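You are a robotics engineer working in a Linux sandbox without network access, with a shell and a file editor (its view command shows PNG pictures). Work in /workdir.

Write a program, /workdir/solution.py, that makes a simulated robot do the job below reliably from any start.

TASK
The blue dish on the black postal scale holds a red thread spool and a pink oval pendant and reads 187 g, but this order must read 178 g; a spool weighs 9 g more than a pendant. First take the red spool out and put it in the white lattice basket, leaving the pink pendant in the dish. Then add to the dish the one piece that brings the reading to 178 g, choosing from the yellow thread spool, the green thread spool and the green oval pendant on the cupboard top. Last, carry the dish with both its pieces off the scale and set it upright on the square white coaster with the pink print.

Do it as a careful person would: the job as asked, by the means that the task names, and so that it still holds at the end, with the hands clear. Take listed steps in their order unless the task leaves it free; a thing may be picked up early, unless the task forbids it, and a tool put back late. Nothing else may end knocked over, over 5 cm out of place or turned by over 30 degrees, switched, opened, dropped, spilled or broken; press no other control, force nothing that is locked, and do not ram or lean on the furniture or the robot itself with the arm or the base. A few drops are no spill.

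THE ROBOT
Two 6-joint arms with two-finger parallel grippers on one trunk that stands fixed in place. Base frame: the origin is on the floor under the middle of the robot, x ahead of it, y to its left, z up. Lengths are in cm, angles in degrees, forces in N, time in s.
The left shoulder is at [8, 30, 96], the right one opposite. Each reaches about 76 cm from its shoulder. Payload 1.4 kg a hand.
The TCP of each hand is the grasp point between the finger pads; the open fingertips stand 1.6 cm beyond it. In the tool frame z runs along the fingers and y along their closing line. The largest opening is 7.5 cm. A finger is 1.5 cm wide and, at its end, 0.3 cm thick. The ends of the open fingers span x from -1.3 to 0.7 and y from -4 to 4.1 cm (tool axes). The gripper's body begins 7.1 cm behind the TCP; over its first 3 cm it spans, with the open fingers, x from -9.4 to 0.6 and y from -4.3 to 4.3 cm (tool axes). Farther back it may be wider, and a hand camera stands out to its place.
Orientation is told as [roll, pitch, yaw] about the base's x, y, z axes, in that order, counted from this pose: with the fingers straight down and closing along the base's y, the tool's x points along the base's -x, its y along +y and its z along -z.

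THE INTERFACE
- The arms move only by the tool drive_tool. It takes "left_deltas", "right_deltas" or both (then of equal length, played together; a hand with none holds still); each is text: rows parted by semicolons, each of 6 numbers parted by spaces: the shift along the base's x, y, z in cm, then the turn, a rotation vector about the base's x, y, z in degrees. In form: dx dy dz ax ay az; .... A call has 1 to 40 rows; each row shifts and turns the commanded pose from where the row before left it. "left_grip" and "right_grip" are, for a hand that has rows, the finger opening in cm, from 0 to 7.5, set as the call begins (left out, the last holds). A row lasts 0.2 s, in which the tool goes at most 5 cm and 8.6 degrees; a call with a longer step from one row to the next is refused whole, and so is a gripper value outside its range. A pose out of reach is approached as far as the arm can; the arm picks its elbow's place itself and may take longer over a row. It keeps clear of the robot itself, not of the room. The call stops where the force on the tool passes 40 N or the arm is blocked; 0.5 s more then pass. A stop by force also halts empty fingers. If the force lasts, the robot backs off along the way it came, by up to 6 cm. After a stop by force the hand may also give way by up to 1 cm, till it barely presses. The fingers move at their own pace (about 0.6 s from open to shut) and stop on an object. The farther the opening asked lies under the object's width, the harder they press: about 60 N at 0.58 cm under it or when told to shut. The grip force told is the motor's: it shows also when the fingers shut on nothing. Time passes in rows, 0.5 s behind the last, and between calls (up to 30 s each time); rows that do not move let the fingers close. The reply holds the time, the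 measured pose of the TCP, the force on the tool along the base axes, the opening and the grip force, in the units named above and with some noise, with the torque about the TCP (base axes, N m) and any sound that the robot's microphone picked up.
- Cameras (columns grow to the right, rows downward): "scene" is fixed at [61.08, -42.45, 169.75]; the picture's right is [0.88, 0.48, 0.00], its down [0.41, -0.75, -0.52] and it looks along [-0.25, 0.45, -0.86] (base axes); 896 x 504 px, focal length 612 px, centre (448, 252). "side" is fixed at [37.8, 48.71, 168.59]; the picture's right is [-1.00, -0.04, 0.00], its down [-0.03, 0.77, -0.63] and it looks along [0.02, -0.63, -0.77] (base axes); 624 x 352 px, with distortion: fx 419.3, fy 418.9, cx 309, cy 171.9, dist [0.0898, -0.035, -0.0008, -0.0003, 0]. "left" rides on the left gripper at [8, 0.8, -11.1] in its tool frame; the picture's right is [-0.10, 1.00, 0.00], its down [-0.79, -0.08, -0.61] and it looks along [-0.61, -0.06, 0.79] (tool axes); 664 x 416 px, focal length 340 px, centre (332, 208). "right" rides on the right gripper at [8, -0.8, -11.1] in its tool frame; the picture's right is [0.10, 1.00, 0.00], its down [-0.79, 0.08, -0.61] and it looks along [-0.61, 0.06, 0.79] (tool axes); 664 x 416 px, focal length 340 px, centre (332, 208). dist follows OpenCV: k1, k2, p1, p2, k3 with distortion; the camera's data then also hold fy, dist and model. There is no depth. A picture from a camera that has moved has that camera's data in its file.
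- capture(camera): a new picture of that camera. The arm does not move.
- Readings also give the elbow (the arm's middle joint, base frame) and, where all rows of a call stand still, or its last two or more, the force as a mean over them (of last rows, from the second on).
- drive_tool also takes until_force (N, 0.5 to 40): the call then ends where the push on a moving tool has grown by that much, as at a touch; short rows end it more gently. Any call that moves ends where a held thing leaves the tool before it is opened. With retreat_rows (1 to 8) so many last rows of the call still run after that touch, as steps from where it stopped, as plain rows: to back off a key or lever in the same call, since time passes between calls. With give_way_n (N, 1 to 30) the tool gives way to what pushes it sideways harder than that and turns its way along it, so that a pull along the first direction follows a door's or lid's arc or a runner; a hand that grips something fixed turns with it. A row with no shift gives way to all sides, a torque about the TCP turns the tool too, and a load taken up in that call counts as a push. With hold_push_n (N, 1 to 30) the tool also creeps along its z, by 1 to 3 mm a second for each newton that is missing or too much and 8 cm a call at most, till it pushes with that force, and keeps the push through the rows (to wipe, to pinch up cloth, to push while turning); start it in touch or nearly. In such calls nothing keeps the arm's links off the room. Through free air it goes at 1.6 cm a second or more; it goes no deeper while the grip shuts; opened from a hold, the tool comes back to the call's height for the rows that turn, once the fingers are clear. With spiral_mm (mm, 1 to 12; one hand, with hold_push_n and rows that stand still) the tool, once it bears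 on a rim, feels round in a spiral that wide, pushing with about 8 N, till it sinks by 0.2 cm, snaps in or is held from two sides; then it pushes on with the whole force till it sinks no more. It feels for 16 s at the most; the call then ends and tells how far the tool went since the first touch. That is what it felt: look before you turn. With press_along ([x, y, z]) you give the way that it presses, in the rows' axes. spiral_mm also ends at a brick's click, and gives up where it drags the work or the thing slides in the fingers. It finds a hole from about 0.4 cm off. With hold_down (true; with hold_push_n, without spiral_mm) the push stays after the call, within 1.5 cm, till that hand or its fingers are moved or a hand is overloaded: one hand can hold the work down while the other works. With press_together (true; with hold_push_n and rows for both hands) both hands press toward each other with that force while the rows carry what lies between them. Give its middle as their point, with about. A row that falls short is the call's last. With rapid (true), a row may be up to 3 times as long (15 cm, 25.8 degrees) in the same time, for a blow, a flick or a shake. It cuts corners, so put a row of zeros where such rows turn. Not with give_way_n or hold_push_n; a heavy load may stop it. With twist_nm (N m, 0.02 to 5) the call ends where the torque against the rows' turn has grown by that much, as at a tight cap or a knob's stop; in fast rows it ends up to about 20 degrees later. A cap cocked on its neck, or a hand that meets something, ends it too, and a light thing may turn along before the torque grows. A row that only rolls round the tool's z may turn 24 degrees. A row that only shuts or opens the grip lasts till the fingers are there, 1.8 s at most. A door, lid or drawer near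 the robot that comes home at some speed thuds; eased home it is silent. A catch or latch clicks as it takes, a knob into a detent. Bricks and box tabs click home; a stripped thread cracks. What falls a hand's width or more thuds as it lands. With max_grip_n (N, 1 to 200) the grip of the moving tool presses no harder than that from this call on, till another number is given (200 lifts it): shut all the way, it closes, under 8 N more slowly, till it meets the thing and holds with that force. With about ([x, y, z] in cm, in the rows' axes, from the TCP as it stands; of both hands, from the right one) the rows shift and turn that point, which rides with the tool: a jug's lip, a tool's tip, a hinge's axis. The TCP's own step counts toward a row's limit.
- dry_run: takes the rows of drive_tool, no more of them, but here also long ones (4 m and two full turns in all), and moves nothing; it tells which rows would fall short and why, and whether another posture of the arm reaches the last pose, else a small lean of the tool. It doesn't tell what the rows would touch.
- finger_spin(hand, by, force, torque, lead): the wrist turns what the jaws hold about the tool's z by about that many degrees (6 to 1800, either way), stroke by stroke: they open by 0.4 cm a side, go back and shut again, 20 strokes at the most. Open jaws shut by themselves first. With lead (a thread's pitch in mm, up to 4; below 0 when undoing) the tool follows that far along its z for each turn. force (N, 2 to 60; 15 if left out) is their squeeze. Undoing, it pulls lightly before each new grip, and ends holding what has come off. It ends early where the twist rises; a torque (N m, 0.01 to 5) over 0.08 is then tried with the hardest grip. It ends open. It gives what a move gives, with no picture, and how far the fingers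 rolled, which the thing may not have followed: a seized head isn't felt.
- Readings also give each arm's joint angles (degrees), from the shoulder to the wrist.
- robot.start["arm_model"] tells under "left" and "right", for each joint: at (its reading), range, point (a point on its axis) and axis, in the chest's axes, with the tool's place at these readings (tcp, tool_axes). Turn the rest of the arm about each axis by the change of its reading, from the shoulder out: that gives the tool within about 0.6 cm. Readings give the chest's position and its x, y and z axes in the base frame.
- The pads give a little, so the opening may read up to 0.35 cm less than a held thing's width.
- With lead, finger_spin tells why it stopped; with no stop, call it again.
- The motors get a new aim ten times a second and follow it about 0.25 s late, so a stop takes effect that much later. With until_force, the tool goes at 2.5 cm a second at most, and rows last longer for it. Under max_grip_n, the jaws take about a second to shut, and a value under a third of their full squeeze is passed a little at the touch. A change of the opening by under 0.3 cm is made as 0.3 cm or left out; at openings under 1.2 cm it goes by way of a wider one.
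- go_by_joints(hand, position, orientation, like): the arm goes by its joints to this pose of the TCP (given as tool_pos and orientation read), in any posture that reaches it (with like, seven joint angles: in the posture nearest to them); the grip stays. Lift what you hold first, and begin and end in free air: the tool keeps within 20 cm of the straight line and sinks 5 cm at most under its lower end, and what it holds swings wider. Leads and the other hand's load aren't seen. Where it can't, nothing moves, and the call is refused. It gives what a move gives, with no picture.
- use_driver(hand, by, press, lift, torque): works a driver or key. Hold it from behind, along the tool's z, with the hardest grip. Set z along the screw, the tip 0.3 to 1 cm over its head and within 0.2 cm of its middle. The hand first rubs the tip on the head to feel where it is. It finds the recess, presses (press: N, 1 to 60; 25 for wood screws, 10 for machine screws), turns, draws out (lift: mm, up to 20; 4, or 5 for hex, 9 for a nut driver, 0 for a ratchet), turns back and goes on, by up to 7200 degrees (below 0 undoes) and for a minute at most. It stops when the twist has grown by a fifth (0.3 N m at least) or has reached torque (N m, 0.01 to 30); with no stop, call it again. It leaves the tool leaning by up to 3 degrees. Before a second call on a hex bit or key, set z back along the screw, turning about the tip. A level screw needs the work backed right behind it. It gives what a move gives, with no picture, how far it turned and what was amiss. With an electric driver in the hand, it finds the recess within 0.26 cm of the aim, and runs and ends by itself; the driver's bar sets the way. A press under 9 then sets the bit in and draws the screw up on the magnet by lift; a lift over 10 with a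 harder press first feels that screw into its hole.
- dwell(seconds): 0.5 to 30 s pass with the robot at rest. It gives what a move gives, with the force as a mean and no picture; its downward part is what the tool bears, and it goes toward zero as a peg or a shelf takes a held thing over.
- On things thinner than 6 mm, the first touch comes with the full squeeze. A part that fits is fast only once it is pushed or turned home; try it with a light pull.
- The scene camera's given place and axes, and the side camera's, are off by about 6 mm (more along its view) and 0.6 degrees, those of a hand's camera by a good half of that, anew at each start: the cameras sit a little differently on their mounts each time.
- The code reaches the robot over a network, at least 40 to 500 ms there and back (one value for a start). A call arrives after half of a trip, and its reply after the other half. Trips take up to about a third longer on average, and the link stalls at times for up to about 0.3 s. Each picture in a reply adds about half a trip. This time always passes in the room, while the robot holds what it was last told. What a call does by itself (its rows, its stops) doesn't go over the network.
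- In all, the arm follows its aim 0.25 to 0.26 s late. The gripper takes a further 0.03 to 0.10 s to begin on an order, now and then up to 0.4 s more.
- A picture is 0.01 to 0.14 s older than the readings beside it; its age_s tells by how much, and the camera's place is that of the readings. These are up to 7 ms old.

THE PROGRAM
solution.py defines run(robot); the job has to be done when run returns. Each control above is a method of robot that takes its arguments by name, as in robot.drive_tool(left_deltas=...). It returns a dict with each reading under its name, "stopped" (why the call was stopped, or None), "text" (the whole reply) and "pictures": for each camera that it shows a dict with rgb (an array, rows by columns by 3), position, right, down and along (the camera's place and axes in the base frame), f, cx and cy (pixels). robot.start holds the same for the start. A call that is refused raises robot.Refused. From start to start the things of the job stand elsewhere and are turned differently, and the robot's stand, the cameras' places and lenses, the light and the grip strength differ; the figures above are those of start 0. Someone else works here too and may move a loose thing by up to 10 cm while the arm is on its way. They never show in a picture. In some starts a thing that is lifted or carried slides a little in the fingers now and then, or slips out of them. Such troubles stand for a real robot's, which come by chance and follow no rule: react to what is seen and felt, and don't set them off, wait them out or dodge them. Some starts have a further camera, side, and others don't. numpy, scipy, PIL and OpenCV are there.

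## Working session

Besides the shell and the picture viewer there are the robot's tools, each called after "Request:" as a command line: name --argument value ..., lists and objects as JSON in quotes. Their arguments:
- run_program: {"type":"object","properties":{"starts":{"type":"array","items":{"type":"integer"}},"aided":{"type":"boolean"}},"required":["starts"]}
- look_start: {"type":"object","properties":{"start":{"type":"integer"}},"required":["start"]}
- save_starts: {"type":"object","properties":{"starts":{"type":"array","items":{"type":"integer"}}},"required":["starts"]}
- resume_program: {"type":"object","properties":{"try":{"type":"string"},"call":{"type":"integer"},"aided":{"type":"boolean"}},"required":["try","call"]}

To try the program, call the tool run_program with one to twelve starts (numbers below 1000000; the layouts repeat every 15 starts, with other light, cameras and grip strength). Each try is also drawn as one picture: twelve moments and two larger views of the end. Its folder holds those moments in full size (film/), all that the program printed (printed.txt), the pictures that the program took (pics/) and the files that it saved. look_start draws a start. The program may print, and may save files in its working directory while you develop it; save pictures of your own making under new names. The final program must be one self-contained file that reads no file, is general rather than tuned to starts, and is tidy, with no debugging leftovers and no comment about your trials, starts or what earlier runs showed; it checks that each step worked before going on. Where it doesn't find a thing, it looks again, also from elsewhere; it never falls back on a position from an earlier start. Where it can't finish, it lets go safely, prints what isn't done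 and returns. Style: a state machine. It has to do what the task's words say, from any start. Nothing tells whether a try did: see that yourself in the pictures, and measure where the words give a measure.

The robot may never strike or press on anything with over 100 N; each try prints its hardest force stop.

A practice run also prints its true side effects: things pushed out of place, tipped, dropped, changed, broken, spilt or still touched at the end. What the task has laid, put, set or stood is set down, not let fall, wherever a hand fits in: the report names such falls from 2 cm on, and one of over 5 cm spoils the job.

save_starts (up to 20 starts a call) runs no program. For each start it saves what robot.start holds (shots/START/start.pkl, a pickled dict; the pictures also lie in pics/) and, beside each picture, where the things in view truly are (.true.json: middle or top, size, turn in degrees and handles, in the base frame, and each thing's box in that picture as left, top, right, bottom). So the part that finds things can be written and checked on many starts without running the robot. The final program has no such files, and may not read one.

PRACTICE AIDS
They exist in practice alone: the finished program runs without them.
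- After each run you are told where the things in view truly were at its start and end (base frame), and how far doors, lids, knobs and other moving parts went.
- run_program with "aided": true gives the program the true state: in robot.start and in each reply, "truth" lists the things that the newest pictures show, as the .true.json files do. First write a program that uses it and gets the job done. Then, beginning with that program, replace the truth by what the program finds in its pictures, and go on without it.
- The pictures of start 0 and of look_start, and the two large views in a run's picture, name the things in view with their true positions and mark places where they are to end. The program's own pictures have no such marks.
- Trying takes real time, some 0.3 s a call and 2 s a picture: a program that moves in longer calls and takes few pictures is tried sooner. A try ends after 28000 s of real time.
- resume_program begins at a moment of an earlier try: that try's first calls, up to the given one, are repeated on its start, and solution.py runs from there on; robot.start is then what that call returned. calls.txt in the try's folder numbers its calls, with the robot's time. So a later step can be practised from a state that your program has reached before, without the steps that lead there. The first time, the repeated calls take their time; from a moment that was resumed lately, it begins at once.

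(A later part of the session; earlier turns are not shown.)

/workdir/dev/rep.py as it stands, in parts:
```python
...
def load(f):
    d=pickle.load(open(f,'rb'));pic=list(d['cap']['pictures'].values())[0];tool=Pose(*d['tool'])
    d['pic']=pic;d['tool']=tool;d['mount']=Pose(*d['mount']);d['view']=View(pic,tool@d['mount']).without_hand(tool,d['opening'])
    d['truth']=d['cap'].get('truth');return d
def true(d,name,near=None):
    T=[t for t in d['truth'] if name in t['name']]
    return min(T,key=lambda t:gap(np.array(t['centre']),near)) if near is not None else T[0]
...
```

```bash
cd /workdir && sed -n 420,1000p dev/p2.py; cat dev/hook.py; cat dev/lg.sh; cat dev/ed.py
```

```text
        view.camera = arm.tool @ arm.mount
        for kind in SPARE_SPOOLS:
            for pose in colour_places(view, kind, self.world.ground):
                size = view.pixels_per_cm(pose.p)
                if size > 12 and all(gap(pose.p, self.world.poses[other].p) > other.radius + 1
                                     for other in (*PENDANTS, DISH) if other in self.world.poses):
                    self.world.put(kind, pose)
                    break


# ---------------------------------------------------------------------------- grasps

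PAD = np.array([-0.1, 0.0, 0.8])            # the middle between the pads, in the tool frame


def spool_grasps(pose, azimuth):
    if not lying(pose):
        neck = pose.place(SPOOL.middle) + (SPOOL_HEIGHT / 2 - 0.85) * UP
        return [(abs(tilt - 32) / 10 + abs(swing) / 15,
                 pinned(PAD, neck, aimed(azimuth + swing, tilt)))
                for swing in range(-45, 46, 15) for tilt in range(12, 49, 4)]
    headings = bearing(pose.axis) + np.array([0, 180])
    return [(abs(tilt - 10) / 20 + abs(roll) / 12 + abs((heading - azimuth + 180) % 360 - 180) / 60,
             pinned(PAD, pose.place(SPOOL.middle), aimed(heading, tilt, roll)))
            for heading in headings for tilt in range(-10, 46, 5) for roll in range(-30, 31, 10)]


def pendant_grasps(pose, azimuth):
    grasps = []
    for swing in range(-90, 91, 10):
        off_loop = abs((azimuth + swing - bearing(pose.R[:, 0])) % 180 - 90)
        for tilt in range(0, 41, 4):
            grasp = pinned([0, 0, 1.25], pose.p, aimed(azimuth + swing, tilt))
            tips = grasp.place(finger_points(FINGER[:1, 0]))[:, 2].min()
            grasps.append((abs(tilt - 8) / 10 + abs(swing) / 30 + max(0, 45 - off_loop) / 3,
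                           grasp.shifted((pose.p[2] - tips) * UP)))
    return grasps


def dish_grasps(pose, azimuth):
    depth, grasps = 1.9, []
    radius = DISH_RIM - DISH_WALL / 2 - depth * np.tan(np.radians(DISH_SLOPE))
    for swing in range(-100, 21, 10):
        inward = azimuth + swing - bearing(pose.R[:, 0])
        wall = -radius * level(inward) + (DISH_HEIGHT - depth) * UP
        for tilt in (16, 24, 32, 40):
            grasps.append((abs(swing + 20) / 20 + tilt / 10,
                           pose @ pinned(PAD, wall, aimed(inward + 90, tilt, -DISH_SLOPE))))
    return grasps


@dataclass(frozen=True, eq=False)
class Errand:
    thing: Kind
    goal: Kind
    grasps: Callable        # (thing's pose, the arm's azimuth) -> (cost, tool pose) options
    width: tuple            # least and greatest opening while it is held
    opening: float          # when the fingers go round it
    release: float          # when they let go
    standoff: float         # height above the grasp from which the hand comes straight down
    spots: np.ndarray       # where it may be set, in the goal's frame
    swings: tuple           # turns about the vertical between grasp and release

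    def __str__(self):
        return f"the {self.thing.name} {'on' if self.goal is COASTER else 'in'} the {self.goal.name}"


DISH_SPOTS = np.vstack([ring(radius, 0, 24) for radius in np.arange(0.25, 2.6, 0.25)])
ERRANDS = (
    Errand(SPOOL, BASKET, spool_grasps, (2.0, 3.2), 4.2, 3.7, 3.0,
           grid(*(BASKET_HALF - BASKET_WALL - SPOOL_RADIUS - 0.05), 0.1), range(-60, 61, 10)),
    Errand(GREEN_PENDANT, DISH, pendant_grasps, (2.8, 3.9), 5.4, 4.2, 2.5,
           DISH_SPOTS, range(-120, 121, 10)),
    Errand(DISH, COASTER, dish_grasps, (0.15, 1.5), 4.0, 3.5, 3.5,
           np.zeros((1, 3)), range(-24, 25, 6)))


def plan_grasp(world, arm, errand):
    """The grasp that keeps the open hand best clear of everything else."""
    pose, others = world.poses[errand.thing], world.besides(errand.thing)
    hand, options = hand_points(errand.opening), []
    for cost, grasp in errand.grasps(pose, arm.azimuth(pose.p)):
        lifts = np.array([world.lowest(grasp.p[None], hand @ grasp.R.T, others, margin)[0]
                          for margin in (0.1, 0.4, 0.7, 1.0)]) - grasp.p[2]
        if lifts[0] < 0.6:
            options.append((cost + np.clip(lifts - 0.05, 0, 1) @ [8, 3, 2, 1],
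                            grasp.shifted(max(0, lifts[0] - 0.2) * UP)))
    if errand.thing is not DISH:
        return arm.cheapest(options, errand.standoff)
    hover = world.poses[errand.goal].p + (errand.standoff + errand.goal.floor) * UP
    return arm.cheapest(options, errand.standoff, lambda grasp: [
        upright(hover, swing) @ grasp.shifted(-pose.p) for swing in errand.swings[1:-1]],
        spares=(3.0, 2.0, 1.0, 0.3))


def plan_release(world, arm, errand, held, attitude, earlier):
    """The tool pose that sets the held thing lowest and freest in its goal.

    held: the thing's pose in the tool frame; attitude: its orientation when it was at rest;
    earlier: the last plan, if any, which isn't given up for a trifle.
    """
    goal = world.poses[errand.goal]
    contents = [kind for kind in world.contents(errand.goal) if kind is not errand.thing]
    azimuth, spots = arm.azimuth(goal.p), goal.place(errand.spots)
    middle = held.place(errand.thing.middle)
    body, hand = held.place(errand.thing.hull) - middle, hand_points(errand.release) - middle
    hand = hand[hand[:, 2] > -6]
    tippable = errand.thing in PENDANTS or lying(Pose(spots[0], attitude))
    options = []
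    for swing in errand.swings:
        for tip in range(0, 41, 5) if tippable else (0,):
            R = turn(tip * level(azimuth - 90)) @ yaw(swing) @ attitude @ held.R.T
            askew = abs((bearing(R[:, 1]) - 90 - azimuth + 180) % 360 - 180)
            if errand.thing is not DISH and (askew > 45 or not arm.reaches(
                    Pose(goal.p - 2 * level(azimuth) + 3 * UP, R))):
                continue
            walls = world.lowest(spots, body @ R.T, [errand.goal], 0.0)
            heights = [np.maximum(walls, world.lowest(spots, body @ R.T, contents, margin))
                       for margin in (-0.1, 0.05, 0.2, 0.35, 0.5)]
            costs = heights[0] + np.mean(heights, axis=0) + 0.02 * np.linalg.norm(errand.spots, axis=1)
            best = np.argsort(costs)[:60]
            fingers = world.lowest(spots[best], hand @ R.T, [errand.goal, *contents], 0.15)
            rest = np.maximum(heights[0][best], fingers)
            costs = costs[best] + 3 * (rest - heights[0][best]) + tip / 60
            costs += abs(swing) / 30 if errand.thing is DISH else askew / 150
            options += [(costs[k], Pose(np.r_[spots[best[k], :2], rest[k]] - R @ middle, R))
                        for k in np.argsort(costs)[:12]]
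    if earlier:
        options = [(cost + gap(pose.p, earlier.p) / 20 + angle_between(pose, earlier) / 100, pose)
                   for cost, pose in options]
    return arm.cheapest(options, errand.standoff)


# ---------------------------------------------------------------------------- the job

class State(Enum):
    SURVEY = auto()         # park the arms and look from the fixed cameras
    CHOOSE = auto()         # take the next errand and the arm for it
    CHECK = auto()          # look at its goal from close by: is the thing there?
    SEARCH = auto()         # find the thing
    APPROACH = auto()       # bring the hand above it
    GRASP = auto()          # take hold of it and lift it
    CARRY = auto()          # bring it above the goal
    RELEASE = auto()        # set it down
    RECOVER = auto()        # after a setback: empty the hand safely
    FINISH = auto()
    END = auto()


SWEEP = [np.array([x, y, TOP]) for x in (53, 39) for y in (0, 14, -15, 28)]
SETBACKS = 4               # that are borne before giving up


class Job:
    def __init__(self, robot):
        self.robot, self.world = robot, World()
        self.eyes = Eyes(robot, self.world)
        self.arms = [Arm(robot, side) for side in ("right", "left")]
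        self.arm, self.todo = self.arms[0], list(ERRANDS)
        self.grasp = self.release = self.held = self.attitude = None
        self.setbacks = self.rounds = 0
        self.started = self.placed = False

    @property
    def errand(self):
        return self.todo[0]

    def run(self):
        steps = {State.SURVEY: self.survey, State.CHOOSE: self.choose, State.CHECK: self.check,
                 State.SEARCH: self.search, State.APPROACH: self.approach, State.GRASP: self.take,
                 State.CARRY: self.carry, State.RELEASE: self.set_down,
                 State.RECOVER: self.recover, State.FINISH: self.finish}
        state = State.SURVEY
        while state is not State.END:
            try:
                state = steps[state]()
            except (Setback, self.robot.Refused) as setback:
                print(f"{state.name}: {setback}")
                self.setbacks += 1
                state = State.RECOVER if self.setbacks < SETBACKS + 3 else State.END
        for errand in self.todo:
            print(f"Not done: {errand}.")

    # -- looking

    def use_arm_for(self, *points):
        self.arm = min(self.arms, key=lambda arm: sum(gap(arm.base, p) ** 2 for p in points))
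        for arm in self.arms:
            if arm is not self.arm:
                arm.park()

    def see(self, kind, view=None):
        """Whether the hand's camera finds this thing. What it stands in is noted first."""
        view = view or self.arm.look()
        for bearer in (DISH, BASKET) if kind not in BEARERS else ():
            if self.world.holds(bearer, kind):
                self.eyes.sight(self.arm, view, bearer)
        return self.eyes.sight(self.arm, view, kind)

    def look_at(self, point):
        self.arm.travel(self.arm.viewpoint(point), opening=WIDE)
        return self.arm.look()

    def find(self, kind):
        """Look at each place where the thing may be, then all over the top."""
        known = [self.world.poses[kind]] if kind in self.world.poses else []
        places = [pose.p + kind.middle for pose in known + self.eyes.hints.get(kind, [])] + SWEEP
        for k, place in enumerate(places):
            if all(gap(place, tried) > 3 for tried in places[:k]):
                self.use_arm_for(place)
                try:
                    view = self.look_at(place)
                except Setback:
                    continue
                if self.see(kind, view):
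                    return
        raise Setback(f"the {kind.name} wasn't found")

    def again(self, state):
        """Repeat a step because a thing has moved, but not for ever."""
        self.rounds += 1
        if self.rounds > 6:
            raise Setback(f"the hand doesn't come into line for {self.errand}")
        return state

    def holding(self):
        low, high = self.errand.width
        return self.held is not None and low <= self.arm.opening <= high

    def see_held(self, view):
        """Note how the thing sits in the fingers, and return the view without it."""
        arm, thing = self.arm, self.errand.thing
        if not self.holding():
            raise Setback(f"the {thing.name} isn't in the fingers")
        doubts = ((0.2, 4, 0.8), (0.6, 10, 1.5)) if thing is DISH else ((0.03, 0.5, 0.15), (0.5, 8, 0.8))
        for shift, tilt, reach in doubts:
            seen = best_fit(view, thing, [arm.tool @ self.held], [shift] * 3 + [tilt] * 3, reach,
                            least_shown=0.2, pivot=self.held.local(PAD))
            if seen:
                self.held = arm.tool.inverse() @ seen.pose
                break
        self.world.put(thing, arm.tool @ self.held)
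        return view.without(view.shape((arm.tool @ self.held).place(thing.hull)))

    def see_goal(self, least_shown):
        """Look at the held thing and past it. Tells whether the goal shows."""
        view, goal = self.see_held(self.arm.look()), self.errand.goal
        if not self.eyes.sight(self.arm, view, goal, least_shown):
            return False
        for kind in self.world.contents(goal):
            if kind is not self.errand.thing:
                self.eyes.sight(self.arm, view, kind, least_shown=0.6)
        return True

    # -- the states

    def survey(self):
        for arm in self.arms:
            if self.started:
                arm.park()
            else:
                arm.leave_start()
        self.started = True
        self.eyes.survey()
        return State.CHOOSE

    def choose(self):
        if not self.todo:
            return State.FINISH
        world, thing, goal = self.world, self.errand.thing, self.errand.goal
        self.rounds = 0
        for kind in (DISH, goal):
            if kind not in world.poses:
                self.find(kind)
        seen = [world.poses[thing]] if thing in world.poses else self.eyes.hints[thing][:1]
        self.use_arm_for(world.poses[goal].p, *(pose.p for pose in seen))
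        return State.CHECK

    def check(self):
        errand, world = self.errand, self.world
        shown = DISH if errand.thing is DISH and world.holds(COASTER, DISH) else errand.goal
        for _ in range(2):
            place = world.poses[shown].p + shown.middle
            view = self.look_at(place)
            if not self.see(shown, view):
                del world.poses[shown]
                raise Setback(f"the {shown.name} isn't where it was")
            if gap(place, world.poses[shown].p) < 3:
                break
        if errand.thing is DISH:
            done = gap(world.poses[DISH].p, world.poses[COASTER].p) < 1.2
        else:
            done = self.eyes.in_goal(view, errand)
        placed, self.placed = self.placed, False
        if done:
            self.todo.pop(0)
            return State.CHOOSE
        if placed:
            raise Setback(f"{errand} doesn't show")
        for kind in {BASKET: TAPES, DISH: (PINK_PENDANT,)}.get(errand.goal, ()):
            world.poses.pop(kind, None)
            self.eyes.sight(self.arm, view, kind)
        self.eyes.spare_spools(self.arm, view)
        return State.APPROACH if errand.thing in world.poses else State.SEARCH

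    def search(self):
        checked_with, errand = self.arm, self.errand
        self.find(errand.thing)
        self.use_arm_for(*(self.world.poses[kind].p for kind in (errand.thing, errand.goal)))
        return State.APPROACH if self.arm is checked_with else State.CHECK

    def approach(self):
        arm, errand, world = self.arm, self.errand, self.world
        planned = plan_grasp(world, arm, errand)
        arm.travel(arm.aloft(planned.shifted(-5 * planned.axis)), opening=errand.opening)
        view = arm.look()
        if errand.thing is GREEN_PENDANT and world.holds(SCALE, errand.thing, 6.0):
            self.eyes.sight(arm, view, SCALE)
        if not self.see(errand.thing, view):
            raise Setback(f"the {errand.thing.name} isn't where it was")
        self.eyes.spare_spools(arm, view)
        self.grasp = plan_grasp(world, arm, errand)
        if gap(self.grasp.p, planned.p) > 3 or angle_between(self.grasp, planned) > 30:
            return self.again(State.APPROACH)
        arm.go(arm.aloft(above(self.grasp, errand.standoff)))
        return State.GRASP

    def take(self):
        arm, errand, world = self.arm, self.errand, self.world
        thing = errand.thing
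        for last in (False, True):
            hover = above(self.grasp, errand.standoff)
            if last:
                arm.lower(hover, self.grasp.shifted(-(0.25 if thing in PENDANTS else 0) * UP))
            else:
                arm.lower(arm.aloft(hover), hover, finest=1.0)
            before = world.poses[thing].place(thing.middle)
            seen = self.see(thing)
            self.grasp = self.grasp.shifted(world.poses[thing].place(thing.middle) - before)
            off = self.grasp.local(arm.tool.p if last else above(arm.tool, -errand.standoff).p)
            if not seen or (abs(off) > ([0.5, 0.6, 0.6] if last else 2.0)).any():
                arm.go(above(arm.tool, errand.standoff + 1), pace=1.5)
                return self.again(State.APPROACH)
        pose = world.poses[thing]
        self.attitude = pose.R if lying(pose) else righting(pose.axis) @ pose.R
        self.held = arm.tool.shifted(-off[1] * self.grasp.R[:, 1]).inverse() @ pose
        arm.grip(0.0)
        self.grasp, self.release = arm.tool, None
        arm.go(arm.tool.shifted(errand.standoff * UP), pace=1.0)
        self.see_held(arm.look())
        return State.CARRY

    def entry(self):
        """Poses on the way down: clear of the goal's wall at its rim, then above the spot."""
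        goal, resting = self.world.poses[self.errand.goal], self.release @ self.held
        depth = max(goal.p[2] + self.errand.goal.height - underside(self.errand.thing, resting), 3.0)
        inward = (goal.p - resting.p) * [1, 1, 0]
        inward *= min(1.0, 1.0 / (np.linalg.norm(inward) + 1e-6))
        return self.release.shifted(depth * UP + inward), self.release.shifted((depth - 1.7) * UP)

    def plan_release(self):
        self.release = plan_release(self.world, self.arm, self.errand, self.held, self.attitude,
                                    self.release)

    def carry_to(self, end):
        """Carry the held thing to above this pose, just high enough to clear all on the way."""
        arm, thing = self.arm, self.errand.thing
        begin = arm.tool.turned(righting((arm.tool @ self.held).axis)) if thing is DISH else arm.tool
        shape = np.vstack([self.held.place(thing.hull), hand_points(arm.opening)])
        z = 1.5 + max(self.world.lowest(pose.p[None], shape @ pose.R.T, self.world.besides(thing), 1.5)[0]
                      for pose in (begin.toward(end, share) for share in np.linspace(0, 1, 16)))
        z, pace = max(z, end.p[2]), 1.5 if thing is DISH else 2.5
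        for pose in (begin, end):
            arm.settle(pose.at_height(max(z, pose.p[2])) if thing is DISH else arm.aloft(pose, z), pace)

    def carry(self):
        self.plan_release()
        planned = self.release
        self.carry_to(self.entry()[0])
        if not self.see_goal(least_shown=0.25):
            goal = self.errand.goal
            places = (self.eyes.from_afar(view, goal) for view in self.eyes.fixed_views())
            pose = next((pose for pose in places if pose), None)
            if pose and gap(pose.p, self.world.poses[goal].p) > 3:
                self.world.put(goal, pose)
                return self.again(State.CARRY)
            if goal is not COASTER:
                raise Setback(f"the {goal.name} doesn't show past the hand")
        self.plan_release()
        if gap(self.release.p, planned.p) > 3 or angle_between(self.release, planned) > 30:
            return self.again(State.CARRY)
        return State.RELEASE

    def set_down(self):
        arm, errand, world = self.arm, self.errand, self.world
        rim = self.entry()[0]
        arm.go(rim.at_height(arm.tool.p[2]), pace=1.5)
        arm.lower(rim, rim, finest=1.0)
        before = world.poses[errand.goal].p
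        self.see_goal(least_shown=0.4)
        if gap(world.poses[errand.goal].p, before) > 1.5:
            return self.again(State.CARRY)
        self.plan_release()
        rim, inside = self.entry()
        if angle_between(rim, arm.tool) > 4 or gap(rim.p, arm.tool.p) > 0.7:
            arm.go(rim.at_height(arm.tool.p[2]), pace=1.5)
        arm.lower(rim, inside, finest=0.8)
        arm.lower(inside, self.release)
        self.let_go()
        self.placed = True
        return State.CHECK

    def let_go(self):
        arm, errand = self.arm, self.errand
        self.world.put(errand.thing, arm.tool @ self.held)
        arm.grip(errand.release)
        self.held = None
        arm.go(above(arm.tool, errand.standoff + 1), pace=1.0)
        arm.climb()

    def recover(self):
        if self.todo:
            if self.holding():
                self.carry_to(self.grasp)
                self.arm.lower(self.grasp, self.grasp)
                self.let_go()
            self.held, self.placed = None, False
            if self.errand.thing is not DISH:
                self.world.poses.pop(self.errand.thing, None)
        return State.SURVEY if self.setbacks < SETBACKS else State.FINISH

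    def finish(self):
        for arm in self.arms:
            arm.park()
        return State.END


def run(robot):
    Job(robot).run()


# ============================ DEV HOOK (not part of the final program)
import pickle, time
np.set_printoptions(precision=2, suppress=True, linewidth=200)
_L = open("log.txt", "w"); _S = dict(n=0, truth={}, im=None, state="")
_D = []
def _log(*a): print(*a, file=_L, flush=True)
_NAMES = {"dish": "blue bead dish", "scale": "postal scale", "basket": "white basket", "coaster": "pink inked coaster", "red spool": "thread spool",
          "green pendant": "green resin pendant", "pink pendant": "pink resin pendant", "purple tape": "purple paper tape", "pink tape": "pink paper tape"}
class _Robot:
    def __init__(s, r): s.r = r; s.start = r.start; s.Refused = r.Refused; s.calls = 0
    def capture(s, camera):
        d = s.r.capture(camera=camera); s.calls += 1; _S["n"] += 1; _S["truth"] = d.get("truth") or []
        _S["name"] = "v%03d_%s" % (_S["n"], camera); _S["im"] = d["pictures"][camera]["rgb"].copy(); _S["cap"] = d
        _log("#%d capture" % s.calls, _S["name"]); return d
    def drive_tool(s, **k):
        d = s.r.drive_tool(**k); s.calls += 1; side = "left" if "left_deltas" in k else "right"
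        rows = np.array([r.split() for r in k[side + "_deltas"].split(";")], float)
        _S["last"] = d
        _log("#%d t%.1f" % (s.calls, d["clock"]), side[0], len(rows), "d", rows.sum(0)[:3], "%.0fdeg" % np.linalg.norm(rows.sum(0)[3:]), "->", np.array(d[side + "_tool_pos"]), "F", d[side + "_force"], "w", d[side + "_grip_width"], d[side + "_grasp_force"],
             {a: b for a, b in k.items() if "deltas" not in a} or "", d["stopped"] or "", [l for l in d["text"].split("\n") if "reach" in l or "sound" in l or "heard" in l] or "")
        return d
def _draw(view, kind, pose, col):
    for c in kind.outline(pose.local(view.camera.p)):
        uv = view.project(pose.place(c.points))
        for u in uv[view.shows(uv)]: cv2.circle(_S["im"], tuple((u * 16).astype(int).tolist()), 11, col, -1, cv2.LINE_AA, 4)
_best_fit = best_fit
def best_fit(view, kind, seeds, doubt, reach, least_shown=0.3, pivot=np.zeros(3)):
    r = _best_fit(view, kind, seeds, doubt, reach, least_shown, pivot)
    if r:
        _draw(view, kind, r.pose, (255, 255, 0)); m = r.pose.place(kind.middle)
        T = [t for t in _S["truth"] if t["name"] == _NAMES.get(kind.name)]
        t = min(T, key=lambda t: gap(np.array(t["centre"]), m)) if T else None
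        _log("   fit", kind.name, r.pose.p, "lean %.1f share %.2f shown %.2f" % (lean(r.pose.axis), r.share, r.shown), *(("err", m - t["centre"], "true tilt", t["tilt"]) if t else ()))
    else:
        fs = [f for f in (fit(view, kind.outline, p, doubt, reach, pivot) for p in seeds) if f]; f = max(fs, key=lambda f: f.merit, default=None)
        if f: _draw(view, kind, f.pose, (255, 0, 0))
        _log("   NOFIT", kind.name, len(seeds), *((f.pose.p, "share %.2f shown %.2f" % (f.share, f.shown)) if f else ()))
    im = _S["im"].copy(); cv2.putText(im, _S["name"] + " " + _S["state"], (4, 14), 0, 0.5, (0, 255, 255), 1)
    cv2.imwrite(_S["name"] + ".jpg", im[:, :, ::-1]); return r
_look = Arm.look
def _look2(self):
    v = _look(self); j = _S["job"]
    pickle.dump(dict(cap=_S["cap"], tool=(self.tool.p, self.tool.R), mount=(self.mount.p, self.mount.R), opening=self.opening, state=_S["state"], trued=self.trued,
                     held=j.held and (j.held.p, j.held.R), world={k.name: (p.p, p.R) for k, p in j.world.poses.items()}), open(_S["name"] + ".pkl", "wb"))
    return v
Arm.look = _look2
_true_up = Arm.true_up
def _true_up2(self, seen, foot):
    r = _true_up(self, seen, foot); _log("   twist", turn_vector(self.twist), "rise %.2f" % self.rise); return r
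Arm.true_up = _true_up2
def _wrap(name):
    f = getattr(Job, name)
    def g(self):
        _S["state"] = name; _S["job"] = self; _log("==", name, self.todo[0] if self.todo else "", "cpu %.1f" % time.process_time())
        try: return f(self)
        except Exception as e: _log("!!", repr(e)); raise
    setattr(Job, name, g)
for _n in "survey choose search approach take carry set_down check recover finish".split(): _wrap(_n)
def _say(f, tag):
    def g(world, arm, *a):
        p = f(world, arm, *a); _log("   plan", tag, p.p, "heading %.0f az %.0f lean %.0f" % (bearing(p.R[:, 1]) - 90, arm.azimuth(p.p), lean(-p.axis)),
                                    *(("held", a[1].p, turn_vector(a[1].R @ aimed(0)), "foot", (p @ a[1]).p - world.poses[a[0].goal].p) if len(a) > 1 else ())); return p
    return g
plan_grasp, plan_release = _say(plan_grasp, "grasp"), _say(plan_release, "release")
_lower = Arm.lower
def _lower2(self, start, goal, finest=0.4):
    _lower(self, start, goal, finest); _log("   lowered, off", self.tool.p - goal.p, "%.1fdeg" % angle_between(self.tool, goal))
Arm.lower = _lower2
def run(robot):
    Job(_Robot(robot)).run()
#!/bin/sh
# lg.sh RUN : the log without drive lines (except stops)
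grep -v '^#[0-9]* t' /workdir/runs/$1/log.txt | grep -v '^#[0-9]* capture' | grep -v '   twist' | cut -c1-170
grep 'stopped' /workdir/runs/$1/log.txt | cut -c1-260
class Ed:
    def __init__(s,f): s.f='/workdir/dev/'+f;s.s=open(s.f).read()
    def rep(s,a,b):
        assert s.s.count(a)==1,(a,s.s.count(a));s.s=s.s.replace(a,b)
    def between(s,a,b,new):
        assert s.s.count(a)==1,(a,s.s.count(a));i=s.s.index(a);j=s.s.index(b,i+1);s.s=s.s[:i]+new+s.s[j:]
    def save(s): open(s.f,'w').write(s.s)
```

```bash
cd /workdir; ls runs; dev/lg.sh 007_start9 | head -150
```

```text
002_start0
003_start0
004_start0
005_start0
006_start0
006_start1
006_start2
006_start3
007_start1
007_start4
007_start5
007_start6
007_start7
007_start9
== survey the red spool in the basket cpu 0.4
   fit scale [54.9  -6.42 84.12] lean 1.2 share 0.85 shown 1.00 err [-0.9  -0.4  -0.88] true tilt 0
   fit coaster [64.53 15.82 84.53] lean 0.1 share 1.00 shown 1.00 err [-0.67 -0.08 -0.47] true tilt 0
   fit basket [ 51.3  -23.95  85.91] lean 0.1 share 0.98 shown 1.00 err [-0.7   2.06  0.91] true tilt 0
   fit dish [56.84 -5.41 86.73] lean 0.2 share 0.97 shown 1.00 err [-0.76  0.58 -0.02] true tilt 0
== choose the red spool in the basket cpu 1.0
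== check the red spool in the basket cpu 1.0
   fit basket [ 52.57 -26.14  85.58] lean 4.2 share 0.93 shown 0.95 err [ 0.36 -0.12  0.57] true tilt 0
   fit purple tape [ 50.56 -22.91  85.29] lean 0.0 share 0.72 shown 1.00 err [-0.24 -0.21 -0.01] true tilt 0
   fit pink tape [ 52.68 -28.65  85.3 ] lean 0.3 share 0.83 shown 1.00 err [-0.12 -0.15  0.05] true tilt 0
== search the red spool in the basket cpu 1.1
   fit red spool [57.34 -7.11 87.13] lean 1.0 share 0.80 shown 1.00 err [ 0.11  0.7  -0.02] true tilt 0
== approach the red spool in the basket cpu 1.2
   plan grasp [56.88 -7.31 91.21] heading 24 az 24 lean 32
   fit dish [57.52 -5.73 87.23] lean 1.4 share 0.94 shown 0.92 err [-0.05  0.33  0.48] true tilt 0
   fit red spool [57.16 -7.35 87.2 ] lean 0.6 share 0.81 shown 0.79 err [-0.06  0.44  0.05] true tilt 0
   plan grasp [56.69 -7.56 91.27] heading 24 az 24 lean 32
== take the red spool in the basket cpu 1.4
   lowered, off [-0.01 -0.03 -1.18] 1.3deg
   fit dish [57.68 -5.53 86.86] lean 0.1 share 0.91 shown 0.82 err [0.08 0.48 0.11] true tilt 0
   fit red spool [57.13 -7.38 87.23] lean 0.9 share 0.78 shown 0.70 err [-0.09  0.39  0.08] true tilt 0
   lowered, off [0.01 0.01 0.72] 0.6deg
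   fit dish [57.6  -5.46 86.74] lean 0.1 share 0.87 shown 0.79 err [ 0.    0.54 -0.01] true tilt 0
   fit red spool [57.13 -7.27 87.19] lean 1.5 share 0.70 shown 0.63 err [-0.11  0.49  0.04] true tilt 0
== approach the red spool in the basket cpu 1.6
   plan grasp [56.67 -7.48 91.27] heading 24 az 24 lean 32
   fit dish [57.49 -5.34 86.73] lean 0.2 share 0.93 shown 0.90 err [-0.1   0.66 -0.02] true tilt 0
   fit red spool [57.07 -7.2  87.2 ] lean 0.6 share 0.84 shown 0.80 err [-0.15  0.59  0.05] true tilt 0
   plan grasp [56.61 -7.41 91.28] heading 24 az 24 lean 32
== take the red spool in the basket cpu 1.8
   lowered, off [-0.11 -0.04  0.1 ] 1.1deg
   fit dish [57.57 -5.29 86.88] lean 0.2 share 0.94 shown 0.87 err [-0.04  0.71  0.13] true tilt 0
   fit red spool [57.03 -7.14 87.2 ] lean 0.5 share 0.77 shown 0.79 err [-0.17  0.64  0.05] true tilt 0
   lowered, off [ 0.05 -0.   -0.26] 0.3deg
   fit dish [57.65 -5.05 86.69] lean 0.4 share 0.90 shown 0.69 err [ 0.04  0.95 -0.06] true tilt 0
   fit red spool [57.02 -7.08 87.25] lean 1.1 share 0.79 shown 0.58 err [-0.21  0.69  0.1 ] true tilt 0
   fit red spool [56.92 -7.23 89.7 ] lean 0.1 share 0.67 shown 0.79 err [-0.07  0.77 -0.05] true tilt 1
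== carry the red spool in the basket cpu 2.0
   plan release [ 53.53 -25.28  89.15] heading 4 az 6 lean 31 held [1.56 0.02 3.55] [ 5.74 30.95 20.11] foot [2.38 0.85 0.3 ]
   fit red spool [ 53.02 -25.63  93.38] lean 0.2 share 0.76 shown 0.79 err [ 0.11  0.08 -0.07] true tilt 0
   fit basket [ 51.79 -25.85  85.07] lean 0.7 share 0.98 shown 0.57 err [-0.17  0.14  0.07] true tilt 0
   fit purple tape [ 50.84 -22.68  85.29] lean 0.0 share 1.00 shown 0.56 err [ 0.04  0.02 -0.01] true tilt 0
   fit pink tape [ 52.82 -28.43  85.29] lean 0.0 share 1.00 shown 0.50 err [0.02 0.07 0.04] true tilt 0
   plan release [ 53.81 -24.86  89.13] heading -6 az 6 lean 31 held [1.52 0.01 3.56] [ 5.67 30.65 20.12] foot [2.4  0.99 0.3 ]
== set_down the red spool in the basket cpu 3.1
   lowered, off [-0.04 -0.01 -0.22] 0.3deg
   fit red spool [ 53.38 -25.33  90.76] lean 0.2 share 0.79 shown 0.78 err [ 0.19  0.17 -0.19] true tilt 1
   fit basket [ 51.8  -25.77  84.98] lean 1.2 share 0.87 shown 0.91 err [-0.26  0.22 -0.02] true tilt 0
   fit purple tape [ 50.61 -22.61  85.29] lean 0.1 share 0.81 shown 0.72 err [-0.19  0.09 -0.01] true tilt 0
   fit pink tape [ 52.56 -28.33  85.3 ] lean 1.0 share 0.89 shown 1.00 err [-0.22  0.18  0.05] true tilt 0
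   plan release [ 53.46 -24.85  89.14] heading -6 az 6 lean 31 held [1.51 0.   3.57] [ 5.69 30.43 20.12] foot [2.39 0.92 0.3 ]
   lowered, off [ 0.01 -0.14  0.02] 0.2deg
   lowered, off [0.33 0.25 0.01] 0.2deg
== check the red spool in the basket cpu 3.7
   fit basket [ 51.7  -26.2   84.59] lean 0.7 share 0.98 shown 0.98 err [-0.33  0.08 -0.41] true tilt 0
== choose the green pendant in the dish cpu 3.9
== check the green pendant in the dish cpu 3.9
   fit dish [58.48 -7.59 88.27] lean 4.3 share 0.78 shown 1.00 err [ 0.73 -1.48  1.51] true tilt 0
   fit pink pendant [59.15 -6.13 87.15] lean 0.1 share 0.77 shown 0.49 err [ 0.04 -0.44 -0.1 ] true tilt 0
== search the green pendant in the dish cpu 4.0
   fit green pendant [49.69  6.95 84.97] lean 0.5 share 1.00 shown 1.00 err [-0.61 -0.56 -0.08] true tilt 0
== check the green pendant in the dish cpu 4.1
   fit dish [57.18 -5.37 86.92] lean 1.7 share 0.94 shown 1.00 err [-0.36  0.67  0.17] true tilt 0
   fit pink pendant [59.05 -4.32 87.12] lean 0.4 share 0.90 shown 1.00 err [-0.05  1.38 -0.13] true tilt 0
== approach the green pendant in the dish cpu 4.2
   plan grasp [49.31  6.5  86.71] heading 50 az 40 lean 28
   NOFIT scale 5 [55.27 -7.11 85.  ] share 0.97 shown 0.20
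   fit green pendant [49.55  8.53 84.99] lean 0.4 share 0.93 shown 1.00 err [-0.75  1.03 -0.06] true tilt 0
   plan grasp [49.11  8.14 86.74] heading 42 az 42 lean 28
== take the green pendant in the dish cpu 5.0
   lowered, off [-0.01 -0.06 -0.4 ] 0.5deg
   fit green pendant [56.08 10.38 84.99] lean 0.2 share 0.92 shown 0.54 err [-0.32  0.98 -0.06] true tilt 0
== approach the green pendant in the dish cpu 5.1
   plan grasp [55.45  9.87 86.67] heading 39 az 39 lean 40
   fit green pendant [56.24 10.39 84.99] lean 0.2 share 0.79 shown 0.58 err [-0.16  0.99 -0.06] true tilt 0
   plan grasp [55.61  9.89 86.67] heading 39 az 39 lean 40
== take the green pendant in the dish cpu 7.4
   lowered, off [-0.06 -0.02 -0.22] 0.1deg
   NOFIT green pendant 2 [56.27 10.98 85.03] share 0.42 shown 1.00
   fit green pendant [56.61 11.34 84.8 ] lean 1.3 share 0.79 shown 1.00 err [ 0.21  1.93 -0.25] true tilt 0
   lowered, off [ 0.17 -0.14  1.06] 0.4deg
   NOFIT green pendant 2 [56.63 11.48 84.96] share 0.22 shown 1.00
   NOFIT green pendant 2 [57.01 11.87 84.77] share 0.18 shown 1.00
== approach the green pendant in the dish cpu 7.6
!! Setback("the right arm doesn't reach there")
== recover the green pendant in the dish cpu 9.1
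== survey the green pendant in the dish cpu 9.1
   fit scale [54.91 -6.39 84.13] lean 1.1 share 0.82 shown 1.00 err [-0.89 -0.38 -0.87] true tilt 0
   fit coaster [64.52 15.73 84.41] lean 0.1 share 1.00 shown 1.00 err [-0.68 -0.17 -0.59] true tilt 0
   fit basket [ 51.3  -24.37  85.88] lean 0.4 share 0.99 shown 1.00 err [-0.69  1.95  0.88] true tilt 0
   fit dish [56.83 -5.49 86.65] lean 0.3 share 0.98 shown 1.00 err [-0.78  0.5  -0.1 ] true tilt 0
== choose the green pendant in the dish cpu 9.6
== check the green pendant in the dish cpu 9.6
   fit dish [57.43 -6.87 87.03] lean 0.8 share 0.98 shown 1.00 err [-0.18 -0.91  0.28] true tilt 0
   fit pink pendant [58.84 -6.12 87.15] lean 0.1 share 0.94 shown 0.46 err [-0.26 -0.42 -0.1 ] true tilt 0
== search the green pendant in the dish cpu 9.8
   fit green pendant [55.69  8.92 84.97] lean 0.4 share 0.94 shown 1.00 err [-0.71 -0.48 -0.08] true tilt 0
== approach the green pendant in the dish cpu 9.9
   plan grasp [55.27  8.94 86.71] heading -3 az -23 lean 20
   NOFIT scale 5 [55.81 -6.37 84.9 ] share 0.94 shown 0.33
   fit green pendant [55.9   8.62 84.94] lean 0.5 share 1.00 shown 1.00 err [-0.51 -0.78 -0.11] true tilt 0
   plan grasp [55.47  8.65 86.68] heading -3 az -23 lean 20
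== take the green pendant in the dish cpu 10.5
   lowered, off [-0.02 -0.05 -0.56] 0.5deg
   fit green pendant [55.66  8.43 84.91] lean 0.5 share 0.88 shown 1.00 err [-0.75 -0.97 -0.14] true tilt 0
   lowered, off [-0.17  0.29 -0.05] 2.0deg
   fit green pendant [55.68  8.31 84.88] lean 0.1 share 0.89 shown 1.00 err [-0.72 -1.09 -0.17] true tilt 0
   fit green pendant [55.89  8.65 88.02] lean 0.5 share 0.62 shown 0.83 err [-0.81 -1.15 -0.23] true tilt 1
== carry the green pendant in the dish cpu 10.7
   plan release [55.87 -8.8  89.64] heading 4 az -38 lean 41 held [-0.15 -0.01  1.59] [ -5.59  18.64 -35.9 ] foot [-0.39 -2.02  1.73]
   fit green pendant [57.36 -8.15 94.55] lean 27.5 share 0.68 shown 0.83 err [-1.27 -1.56  0.36] true tilt 28
   fit dish [57.22 -7.18 87.25] lean 0.1 share 1.00 shown 0.88 err [-0.39 -1.18  0.5 ] true tilt 0
   fit pink pendant [58.63 -6.34 87.17] lean 0.4 share 1.00 shown 0.62 err [-0.48 -0.64 -0.08] true tilt 0
   plan release [55.67 -8.95 89.79] heading 4 az -38 lean 42 held [-0.15 -0.    1.6 ] [ -5.95  19.3  -35.86] foot [-0.39 -2.02  1.88]
== set_down the green pendant in the dish cpu 11.7
   lowered, off [-0.09  0.06 -0.46] 1.3deg
   fit green pendant [56.93 -8.15 92.11] lean 23.4 share 0.75 shown 0.88 err [-1.18 -1.66  0.03] true tilt 24
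   fit dish [57.26 -7.24 86.8 ] lean 0.1 share 0.96 shown 0.80 err [-0.34 -1.25  0.05] true tilt 0
   fit pink pendant [58.75 -6.43 87.17] lean 0.1 share 0.84 shown 0.35 err [-0.35 -0.73 -0.08] true tilt 0
   plan release [55.96 -5.72 89.9 ] heading -43 az -36 lean 40 held [-0.15  0.01  1.61] [ -6.19  19.64 -35.84] foot [-0.41  0.79  1.96]
   lowered, off [ 0.01 -0.61  0.21] 1.2deg
   lowered, off [ 0.06 -0.11  0.06] 0.4deg
== check the green pendant in the dish cpu 12.3
   fit dish [57.   -7.07 86.54] lean 0.2 share 0.95 shown 0.96 err [-0.29 -1.08 -0.21] true tilt 0
== choose the dish on the coaster cpu 12.4
== check the dish on the coaster cpu 12.4
   fit coaster [64.94 15.89 84.79] lean 0.8 share 1.00 shown 1.00 err [-0.25 -0.01 -0.21] true tilt 0
== approach the dish on the coaster cpu 12.5
   plan grasp [54.2  -2.2  90.53] heading 24 az -34 lean 42
   fit dish [56.97 -7.18 87.03] lean 0.8 share 1.00 shown 1.00 err [-0.34 -1.15  0.28] true tilt 0
   plan grasp [53.3  -2.7  90.53] heading 34 az -35 lean 42
== take the dish on the coaster cpu 12.8
   lowered, off [-0.04  0.02 -0.3 ] 0.4deg
   fit dish [57.14 -6.85 86.92] lean 0.1 share 0.94 shown 0.97 err [-0.16 -0.85  0.17] true tilt 0
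   lowered, off [-0.04  0.15 -0.03] 0.7deg
   fit dish [57.36 -6.89 86.68] lean 0.3 share 0.78 shown 0.86 err [ 0.07 -0.88 -0.07] true tilt 0
   fit dish [56.42 -6.24 89.03] lean 1.2 share 0.74 shown 0.72 err [ 0.13 -0.89 -0.02] true tilt 1
== carry the dish on the coaster cpu 13.0
   plan release [61.34 20.07 89.32] heading 36 az -10 lean 41 held [ 2.91 -4.66  4.21] [ 0.23 41.72 38.96] foot [0.  0.  0.4]
   fit dish [65.23 15.78 88.43] lean 0.3 share 0.77 shown 0.72 err [ 0.43 -0.1  -0.22] true tilt 1
   fit coaster [65.27 15.76 84.86] lean 0.6 share 0.86 shown 0.49 err [ 0.07 -0.14 -0.14] true tilt 0
   plan release [61.32 20.08 89.35] heading 35 az -10 lean 41 held [ 2.83 -4.69  4.3 ] [ 0.01 41.65 37.96] foot [0.  0.  0.4]
== set_down the dish on the coaster cpu 13.1
   lowered, off [0.13 0.02 0.04] 0.4deg
   fit dish [65.23 15.82 88.44] lean 0.2 share 0.75 shown 0.71 err [ 0.43 -0.19 -0.11] true tilt 0
   fit coaster [65.21 15.74 84.89] lean 1.4 share 0.89 shown 0.49 err [ 0.02 -0.17 -0.11] true tilt 0
   plan release [61.31 20.06 89.34] heading 35 az -10 lean 41 held [ 2.82 -4.68  4.3 ] [-0.05 41.6  38.01] foot [0.  0.  0.4]
   lowered, off [0.08 0.05 0.33] 0.4deg
   lowered, off [-0.08 -0.05 -0.13] 0.2deg
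== check the dish on the coaster cpu 13.2
```

```bash
cd /workdir && python - <<'E'
import pickle,json,glob,numpy as np
for s in range(0,15):
    try: d=pickle.load(open(f'shots/{s}/start.pkl','rb'))
    except Exception as e: print(s,'none');continue
    fs=glob.glob(f'shots/{s}/**/*scene*.true.json',recursive=True)
    T=json.load(open(fs[0]))
    T=T if isinstance(T,list) else T.get('things',T)
    lamp=[t for t in T if 'lamp' in t['name']]
    print(s,d['right_tool_pos'],d['right_orientation'],d['left_tool_pos'],list(d['pictures']),[(t['name'],t.get('centre'),t.get('size'),t.get('turn')) for t in lamp])
print([t['name'] for t in T])
print(json.dumps(lamp))
E
head -30 runs/007_start5/log.txt | cut -c1-220; ls runs/007_start5 runs/007_start5/film
```

```text
0 [30.65, -29.79, 88.47] [0.3, -0.3, 0.6] [39.9, 30.07, 88.63] ['scene', 'right', 'left', 'side'] [('desk lamp', [58.9, -39.0, 107.8], [17.0, 37.4, 45.6], None)]
1 [39.64, -30.15, 88.45] [0.1, 0.0, 0.0] [39.42, 29.93, 88.76] ['scene', 'right', 'left', 'side'] [('desk lamp', [63.9, -39.0, 107.8], [17.0, 37.4, 45.6], None), ('desk lamp switch', [71.1, -43.7, 87.2], None, None)]
2 [39.85, -30.08, 87.6] [0.4, -0.5, 0.0] [39.85, 30.0, 88.51] ['scene', 'right', 'left', 'side'] [('desk lamp', [58.9, -34.0, 107.8], [17.0, 37.4, 45.6], None), ('desk lamp switch', [66.1, -38.7, 87.2], None, None)]
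3 [39.78, -29.94, 88.43] [-0.4, -0.1, 0.6] [39.7, 30.01, 88.51] ['scene', 'right', 'left', 'side'] [('desk lamp', [63.9, -44.0, 107.8], [17.0, 37.4, 45.6], None), ('desk lamp switch', [71.1, -48.7, 87.2], None, None), ('resin lamp start key', [66.8, 56.0, 94.0], None, None)]
4 [30.62, -29.84, 88.41] [0.3, -0.1, 0.4] [39.95, 30.04, 88.51] ['scene', 'right', 'left', 'side'] [('resin lamp start key', [61.8, 56.0, 94.0], None, None), ('desk lamp', [58.9, -44.0, 107.8], [17.0, 37.4, 45.6], None)]
5 [30.56, -29.98, 88.44] [0.5, 0.0, 0.1] [39.29, 30.15, 89.19] ['scene', 'right', 'left', 'side'] [('desk lamp', [53.9, -34.0, 107.8], [17.0, 37.4, 45.6], None), ('desk lamp switch', [61.1, -38.7, 87.2], None, None)]
6 [30.6, -30.05, 88.46] [0.3, -0.1, 0.1] [39.96, 30.03, 88.59] ['scene', 'right', 'left', 'side'] [('desk lamp', [58.9, -39.0, 107.8], [17.0, 37.4, 45.6], None)]
7 [30.6, -29.75, 88.45] [0.4, -0.1, 0.5] [39.43, 29.9, 89.02] ['scene', 'right', 'left', 'side'] [('desk lamp', [58.9, -44.0, 107.8], [17.0, 37.4, 45.6], None)]
8 none
9 [39.78, -30.08, 88.46] [0.4, -0.2, 0.1] [39.91, 30.2, 88.5] ['scene', 'right', 'left', 'side'] [('desk lamp', [63.9, -44.0, 107.8], [17.0, 37.4, 45.6], None), ('desk lamp switch', [71.1, -48.7, 87.2], None, None), ('resin lamp start key', [66.8, 56.0, 94.0], None, None)]
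10 [30.54, -30.11, 88.46] [0.1, 0.0, 0.0] [39.74, 30.29, 88.41] ['scene', 'right', 'left', 'side'] [('desk lamp', [58.9, -39.0, 107.8], [17.0, 37.4, 45.6], None)]
11 [30.62, -30.03, 88.48] [0.3, -0.2, 0.0] [39.76, 30.0, 88.56] ['scene', 'right', 'left', 'side'] [('desk lamp', [58.9, -39.0, 107.8], [17.0, 37.4, 45.6], None)]
12 [30.64, -30.24, 88.45] [-0.5, -0.2, 0.0] [39.41, 30.29, 88.93] ['scene', 'right', 'left', 'side'] [('desk lamp', [58.9, -39.0, 107.8], [17.0, 37.4, 45.6], None)]
13 [30.73, -30.12, 88.46] [-0.1, -0.4, 0.0] [39.73, 30.16, 88.55] ['scene', 'right', 'left', 'side'] [('desk lamp', [58.9, -39.0, 107.8], [17.0, 37.4, 45.6], None)]
14 [30.36, -30.22, 88.44] [-0.2, 0.5, 0.1] [39.79, 29.85, 88.64] ['scene', 'right', 'left', 'side'] [('desk lamp', [53.9, -34.0, 107.8], [17.0, 37.4, 45.6], None), ('desk lamp switch', [61.1, -38.7, 87.2], None, None)]
['thread spool', 'white basket', 'green resin pendant', 'blue bead dish', 'pink inked coaster', 'thread spool', 'thread spool', 'pink paper tape', 'purple paper tape', 'postal scale', 'pink resin pendant', 'desk lamp', 'postal scale tare button', 'sponge', 'erasers drawer', 'desk lamp switch']
[{"name": "desk lamp", "centre": [53.9, -34.0, 107.8], "size": [17.0, 37.4, 45.6], "yaw": -90.0, "tilt": 0, "foot_top_z": [85.0, 130.6], "box": [125, 305, 361, 504]}, {"name": "desk lamp switch", "centre": [61.1, -38.7, 87.2], "handles": [[61.1, -38.7, 87.5]], "moves": "slides", "axis": [0.0, 0.0, -1.0], "now": -0.0, "shut_open": [0.0, 0.2]}]
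== survey the red spool in the basket cpu 0.3
#1 t1.2 r 2 d [-3.56 -0.02  1.5 ] 1deg -> [ 27.28 -29.92  89.98] F [5.1, -0.7, 0.3] w 7.49 0.1   
#2 t3.2 r 6 d [0.   0.   8.02] 0deg -> [ 26.77 -29.96  97.63] F [-0.2, 0.2, -1.4] w 7.49 0.2   
#3 t4.7 r 3 d [-0.09  3.61  0.37] 13deg -> [ 26.87 -26.4   98.48] F [2.2, -1.3, 2.5] w 7.49 0.1 {'right_grip': 7.5}  
#4 t6.8 l 6 d [0.   0.   8.81] 0deg -> [39.27 30.17 97.5 ] F [-1.3, -0.1, -2.0] w 7.49 0.1   
#5 t9.0 l 7 d [-13.54   7.01   0.5 ] 22deg -> [25.92 37.18 98.45] F [4.6, 0.7, 3.4] w 7.49 0.0 {'left_grip': 7.5}  
#6 capture v001_scene
   fit scale [45.38  5.17 84.3 ] lean 0.6 share 0.90 shown 1.00 err [-0.41  1.16 -0.7 ] true tilt 0
   fit coaster [48.58 21.71 84.27] lean 0.1 share 1.00 shown 1.00 err [-0.52  1.21 -0.73] true tilt 0
   NOFIT basket 4 [23.83 46.83 85.98] share 0.47 shown 1.00
   fit dish [46.74  4.78 86.66] lean 0.8 share 1.00 shown 1.00 err [-0.87  0.75 -0.09] true tilt 0
#7 capture v002_side
   fit basket [ 41.58 -13.88  86.55] lean 0.4 share 1.00 shown 1.00 err [-0.41  2.11  1.55] true tilt 0
== choose the red spool in the basket cpu 1.1
== check the red spool in the basket cpu 1.1
#8 t13.5 r 8 d [13.2  11.71 -0.48] 14deg -> [ 40.21 -14.79  98.  ] F [3.7, 0.3, 2.3] w 7.49 0.0 {'right_grip': 7.5}  
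#9 capture v003_right
   fit basket [ 41.95 -16.62  85.14] lean 2.3 share 0.98 shown 0.96 err [-0.   -0.5   0.14] true tilt 0
   twist [ 1.64 -1.61  0.  ] rise -0.10
   fit purple tape [ 40.89 -12.98  85.3 ] lean 0.2 share 1.00 shown 1.00 err [ 0.09 -0.27 -0.  ] true tilt 0
   fit pink tape [ 43.06 -18.65  85.28] lean 0.3 share 1.00 shown 1.00 err [ 0.26 -0.15  0.03] true tilt 0
== search the red spool in the basket cpu 1.3
#10 t16.8 r 9 d [-13.58 -11.57   0.16] 13deg -> [ 26.87 -26.04  98.03] F [2.7, 1.6, 1.4] w 7.49 0.1 {'right_grip': 7.5}  
#11 t21.3 l 18 d [ 17.13 -34.07  -0.45] 55deg -> [43.06  3.32 98.27] F [-8.6, 7.4, -4.6] w 7.49 0.1 {'left_grip': 7.5}  
#12 capture v004_left
   fit red spool [46.87  3.29 87.05] lean 1.1 share 0.92 shown 1.00 err [-0.37  1.07 -0.1 ] true tilt 0
#13 t26.3 l 18 d [-17.36  33.9   -0.32] 55deg -> [25.83 37.07 97.74] F [1.7, -0.5, 0.6] w 7.49 0.1 {'left_grip': 7.5}  
== approach the red spool in the basket cpu 1.4
   plan grasp [46.48  2.97 91.12] heading 39 az 39 lean 32
#14 t30.1 r 15 d [17.55 27.33  0.07] 38deg -> [43.96  0.85 98.2 ] F [-4.6, -3.9, -2.4] w 4.19 0.0 {'right_grip': 4.2}  
runs/007_start5:
calls.txt
film
film.png
log.txt
pics
printed.txt
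solution.py
v001_scene.jpg
v002_side.jpg
v003_right.jpg
v003_right.pkl
v004_left.jpg
v004_left.pkl
v005_right.jpg
v005_right.pkl
v006_right.jpg
v006_right.pkl
v007_right.jpg
v007_right.pkl
v008_right.jpg
v008_right.pkl
v009_right.jpg
v009_right.pkl
v010_right.jpg
v010_right.pkl
v011_right.jpg
v011_right.pkl
v012_left.jpg
v012_left.pkl
v013_left.jpg
v013_left.pkl
v014_left.jpg
v014_left.pkl
v015_left.jpg
v015_left.pkl
v016_left.jpg
v016_left.pkl
v017_left.jpg
v017_left.pkl
v018_left.jpg
v018_left.pkl
v019_left.jpg
v019_left.pkl
v020_left.jpg
v020_left.pkl
v021_left.jpg
v021_left.pkl
v022_left.jpg
v022_left.pkl
v023_left.jpg
v023_left.pkl
v024_left.jpg
v024_left.pkl
v025_left.jpg
v025_left.pkl
v026_left.jpg
v026_left.pkl
v027_left.jpg
v027_left.pkl
v028_left.jpg
v028_left.pkl
v029_left.jpg
v029_left.pkl
v030_left.jpg
v030_left.pkl

runs/007_start5/film:
00_0s.png
01_17s.png
02_32s.png
03_51s.png
04_71s.png
05_86s.png
06_105s.png
07_117s.png
08_138s.png
09_165s.png
10_185s.png
11_214s.png
```

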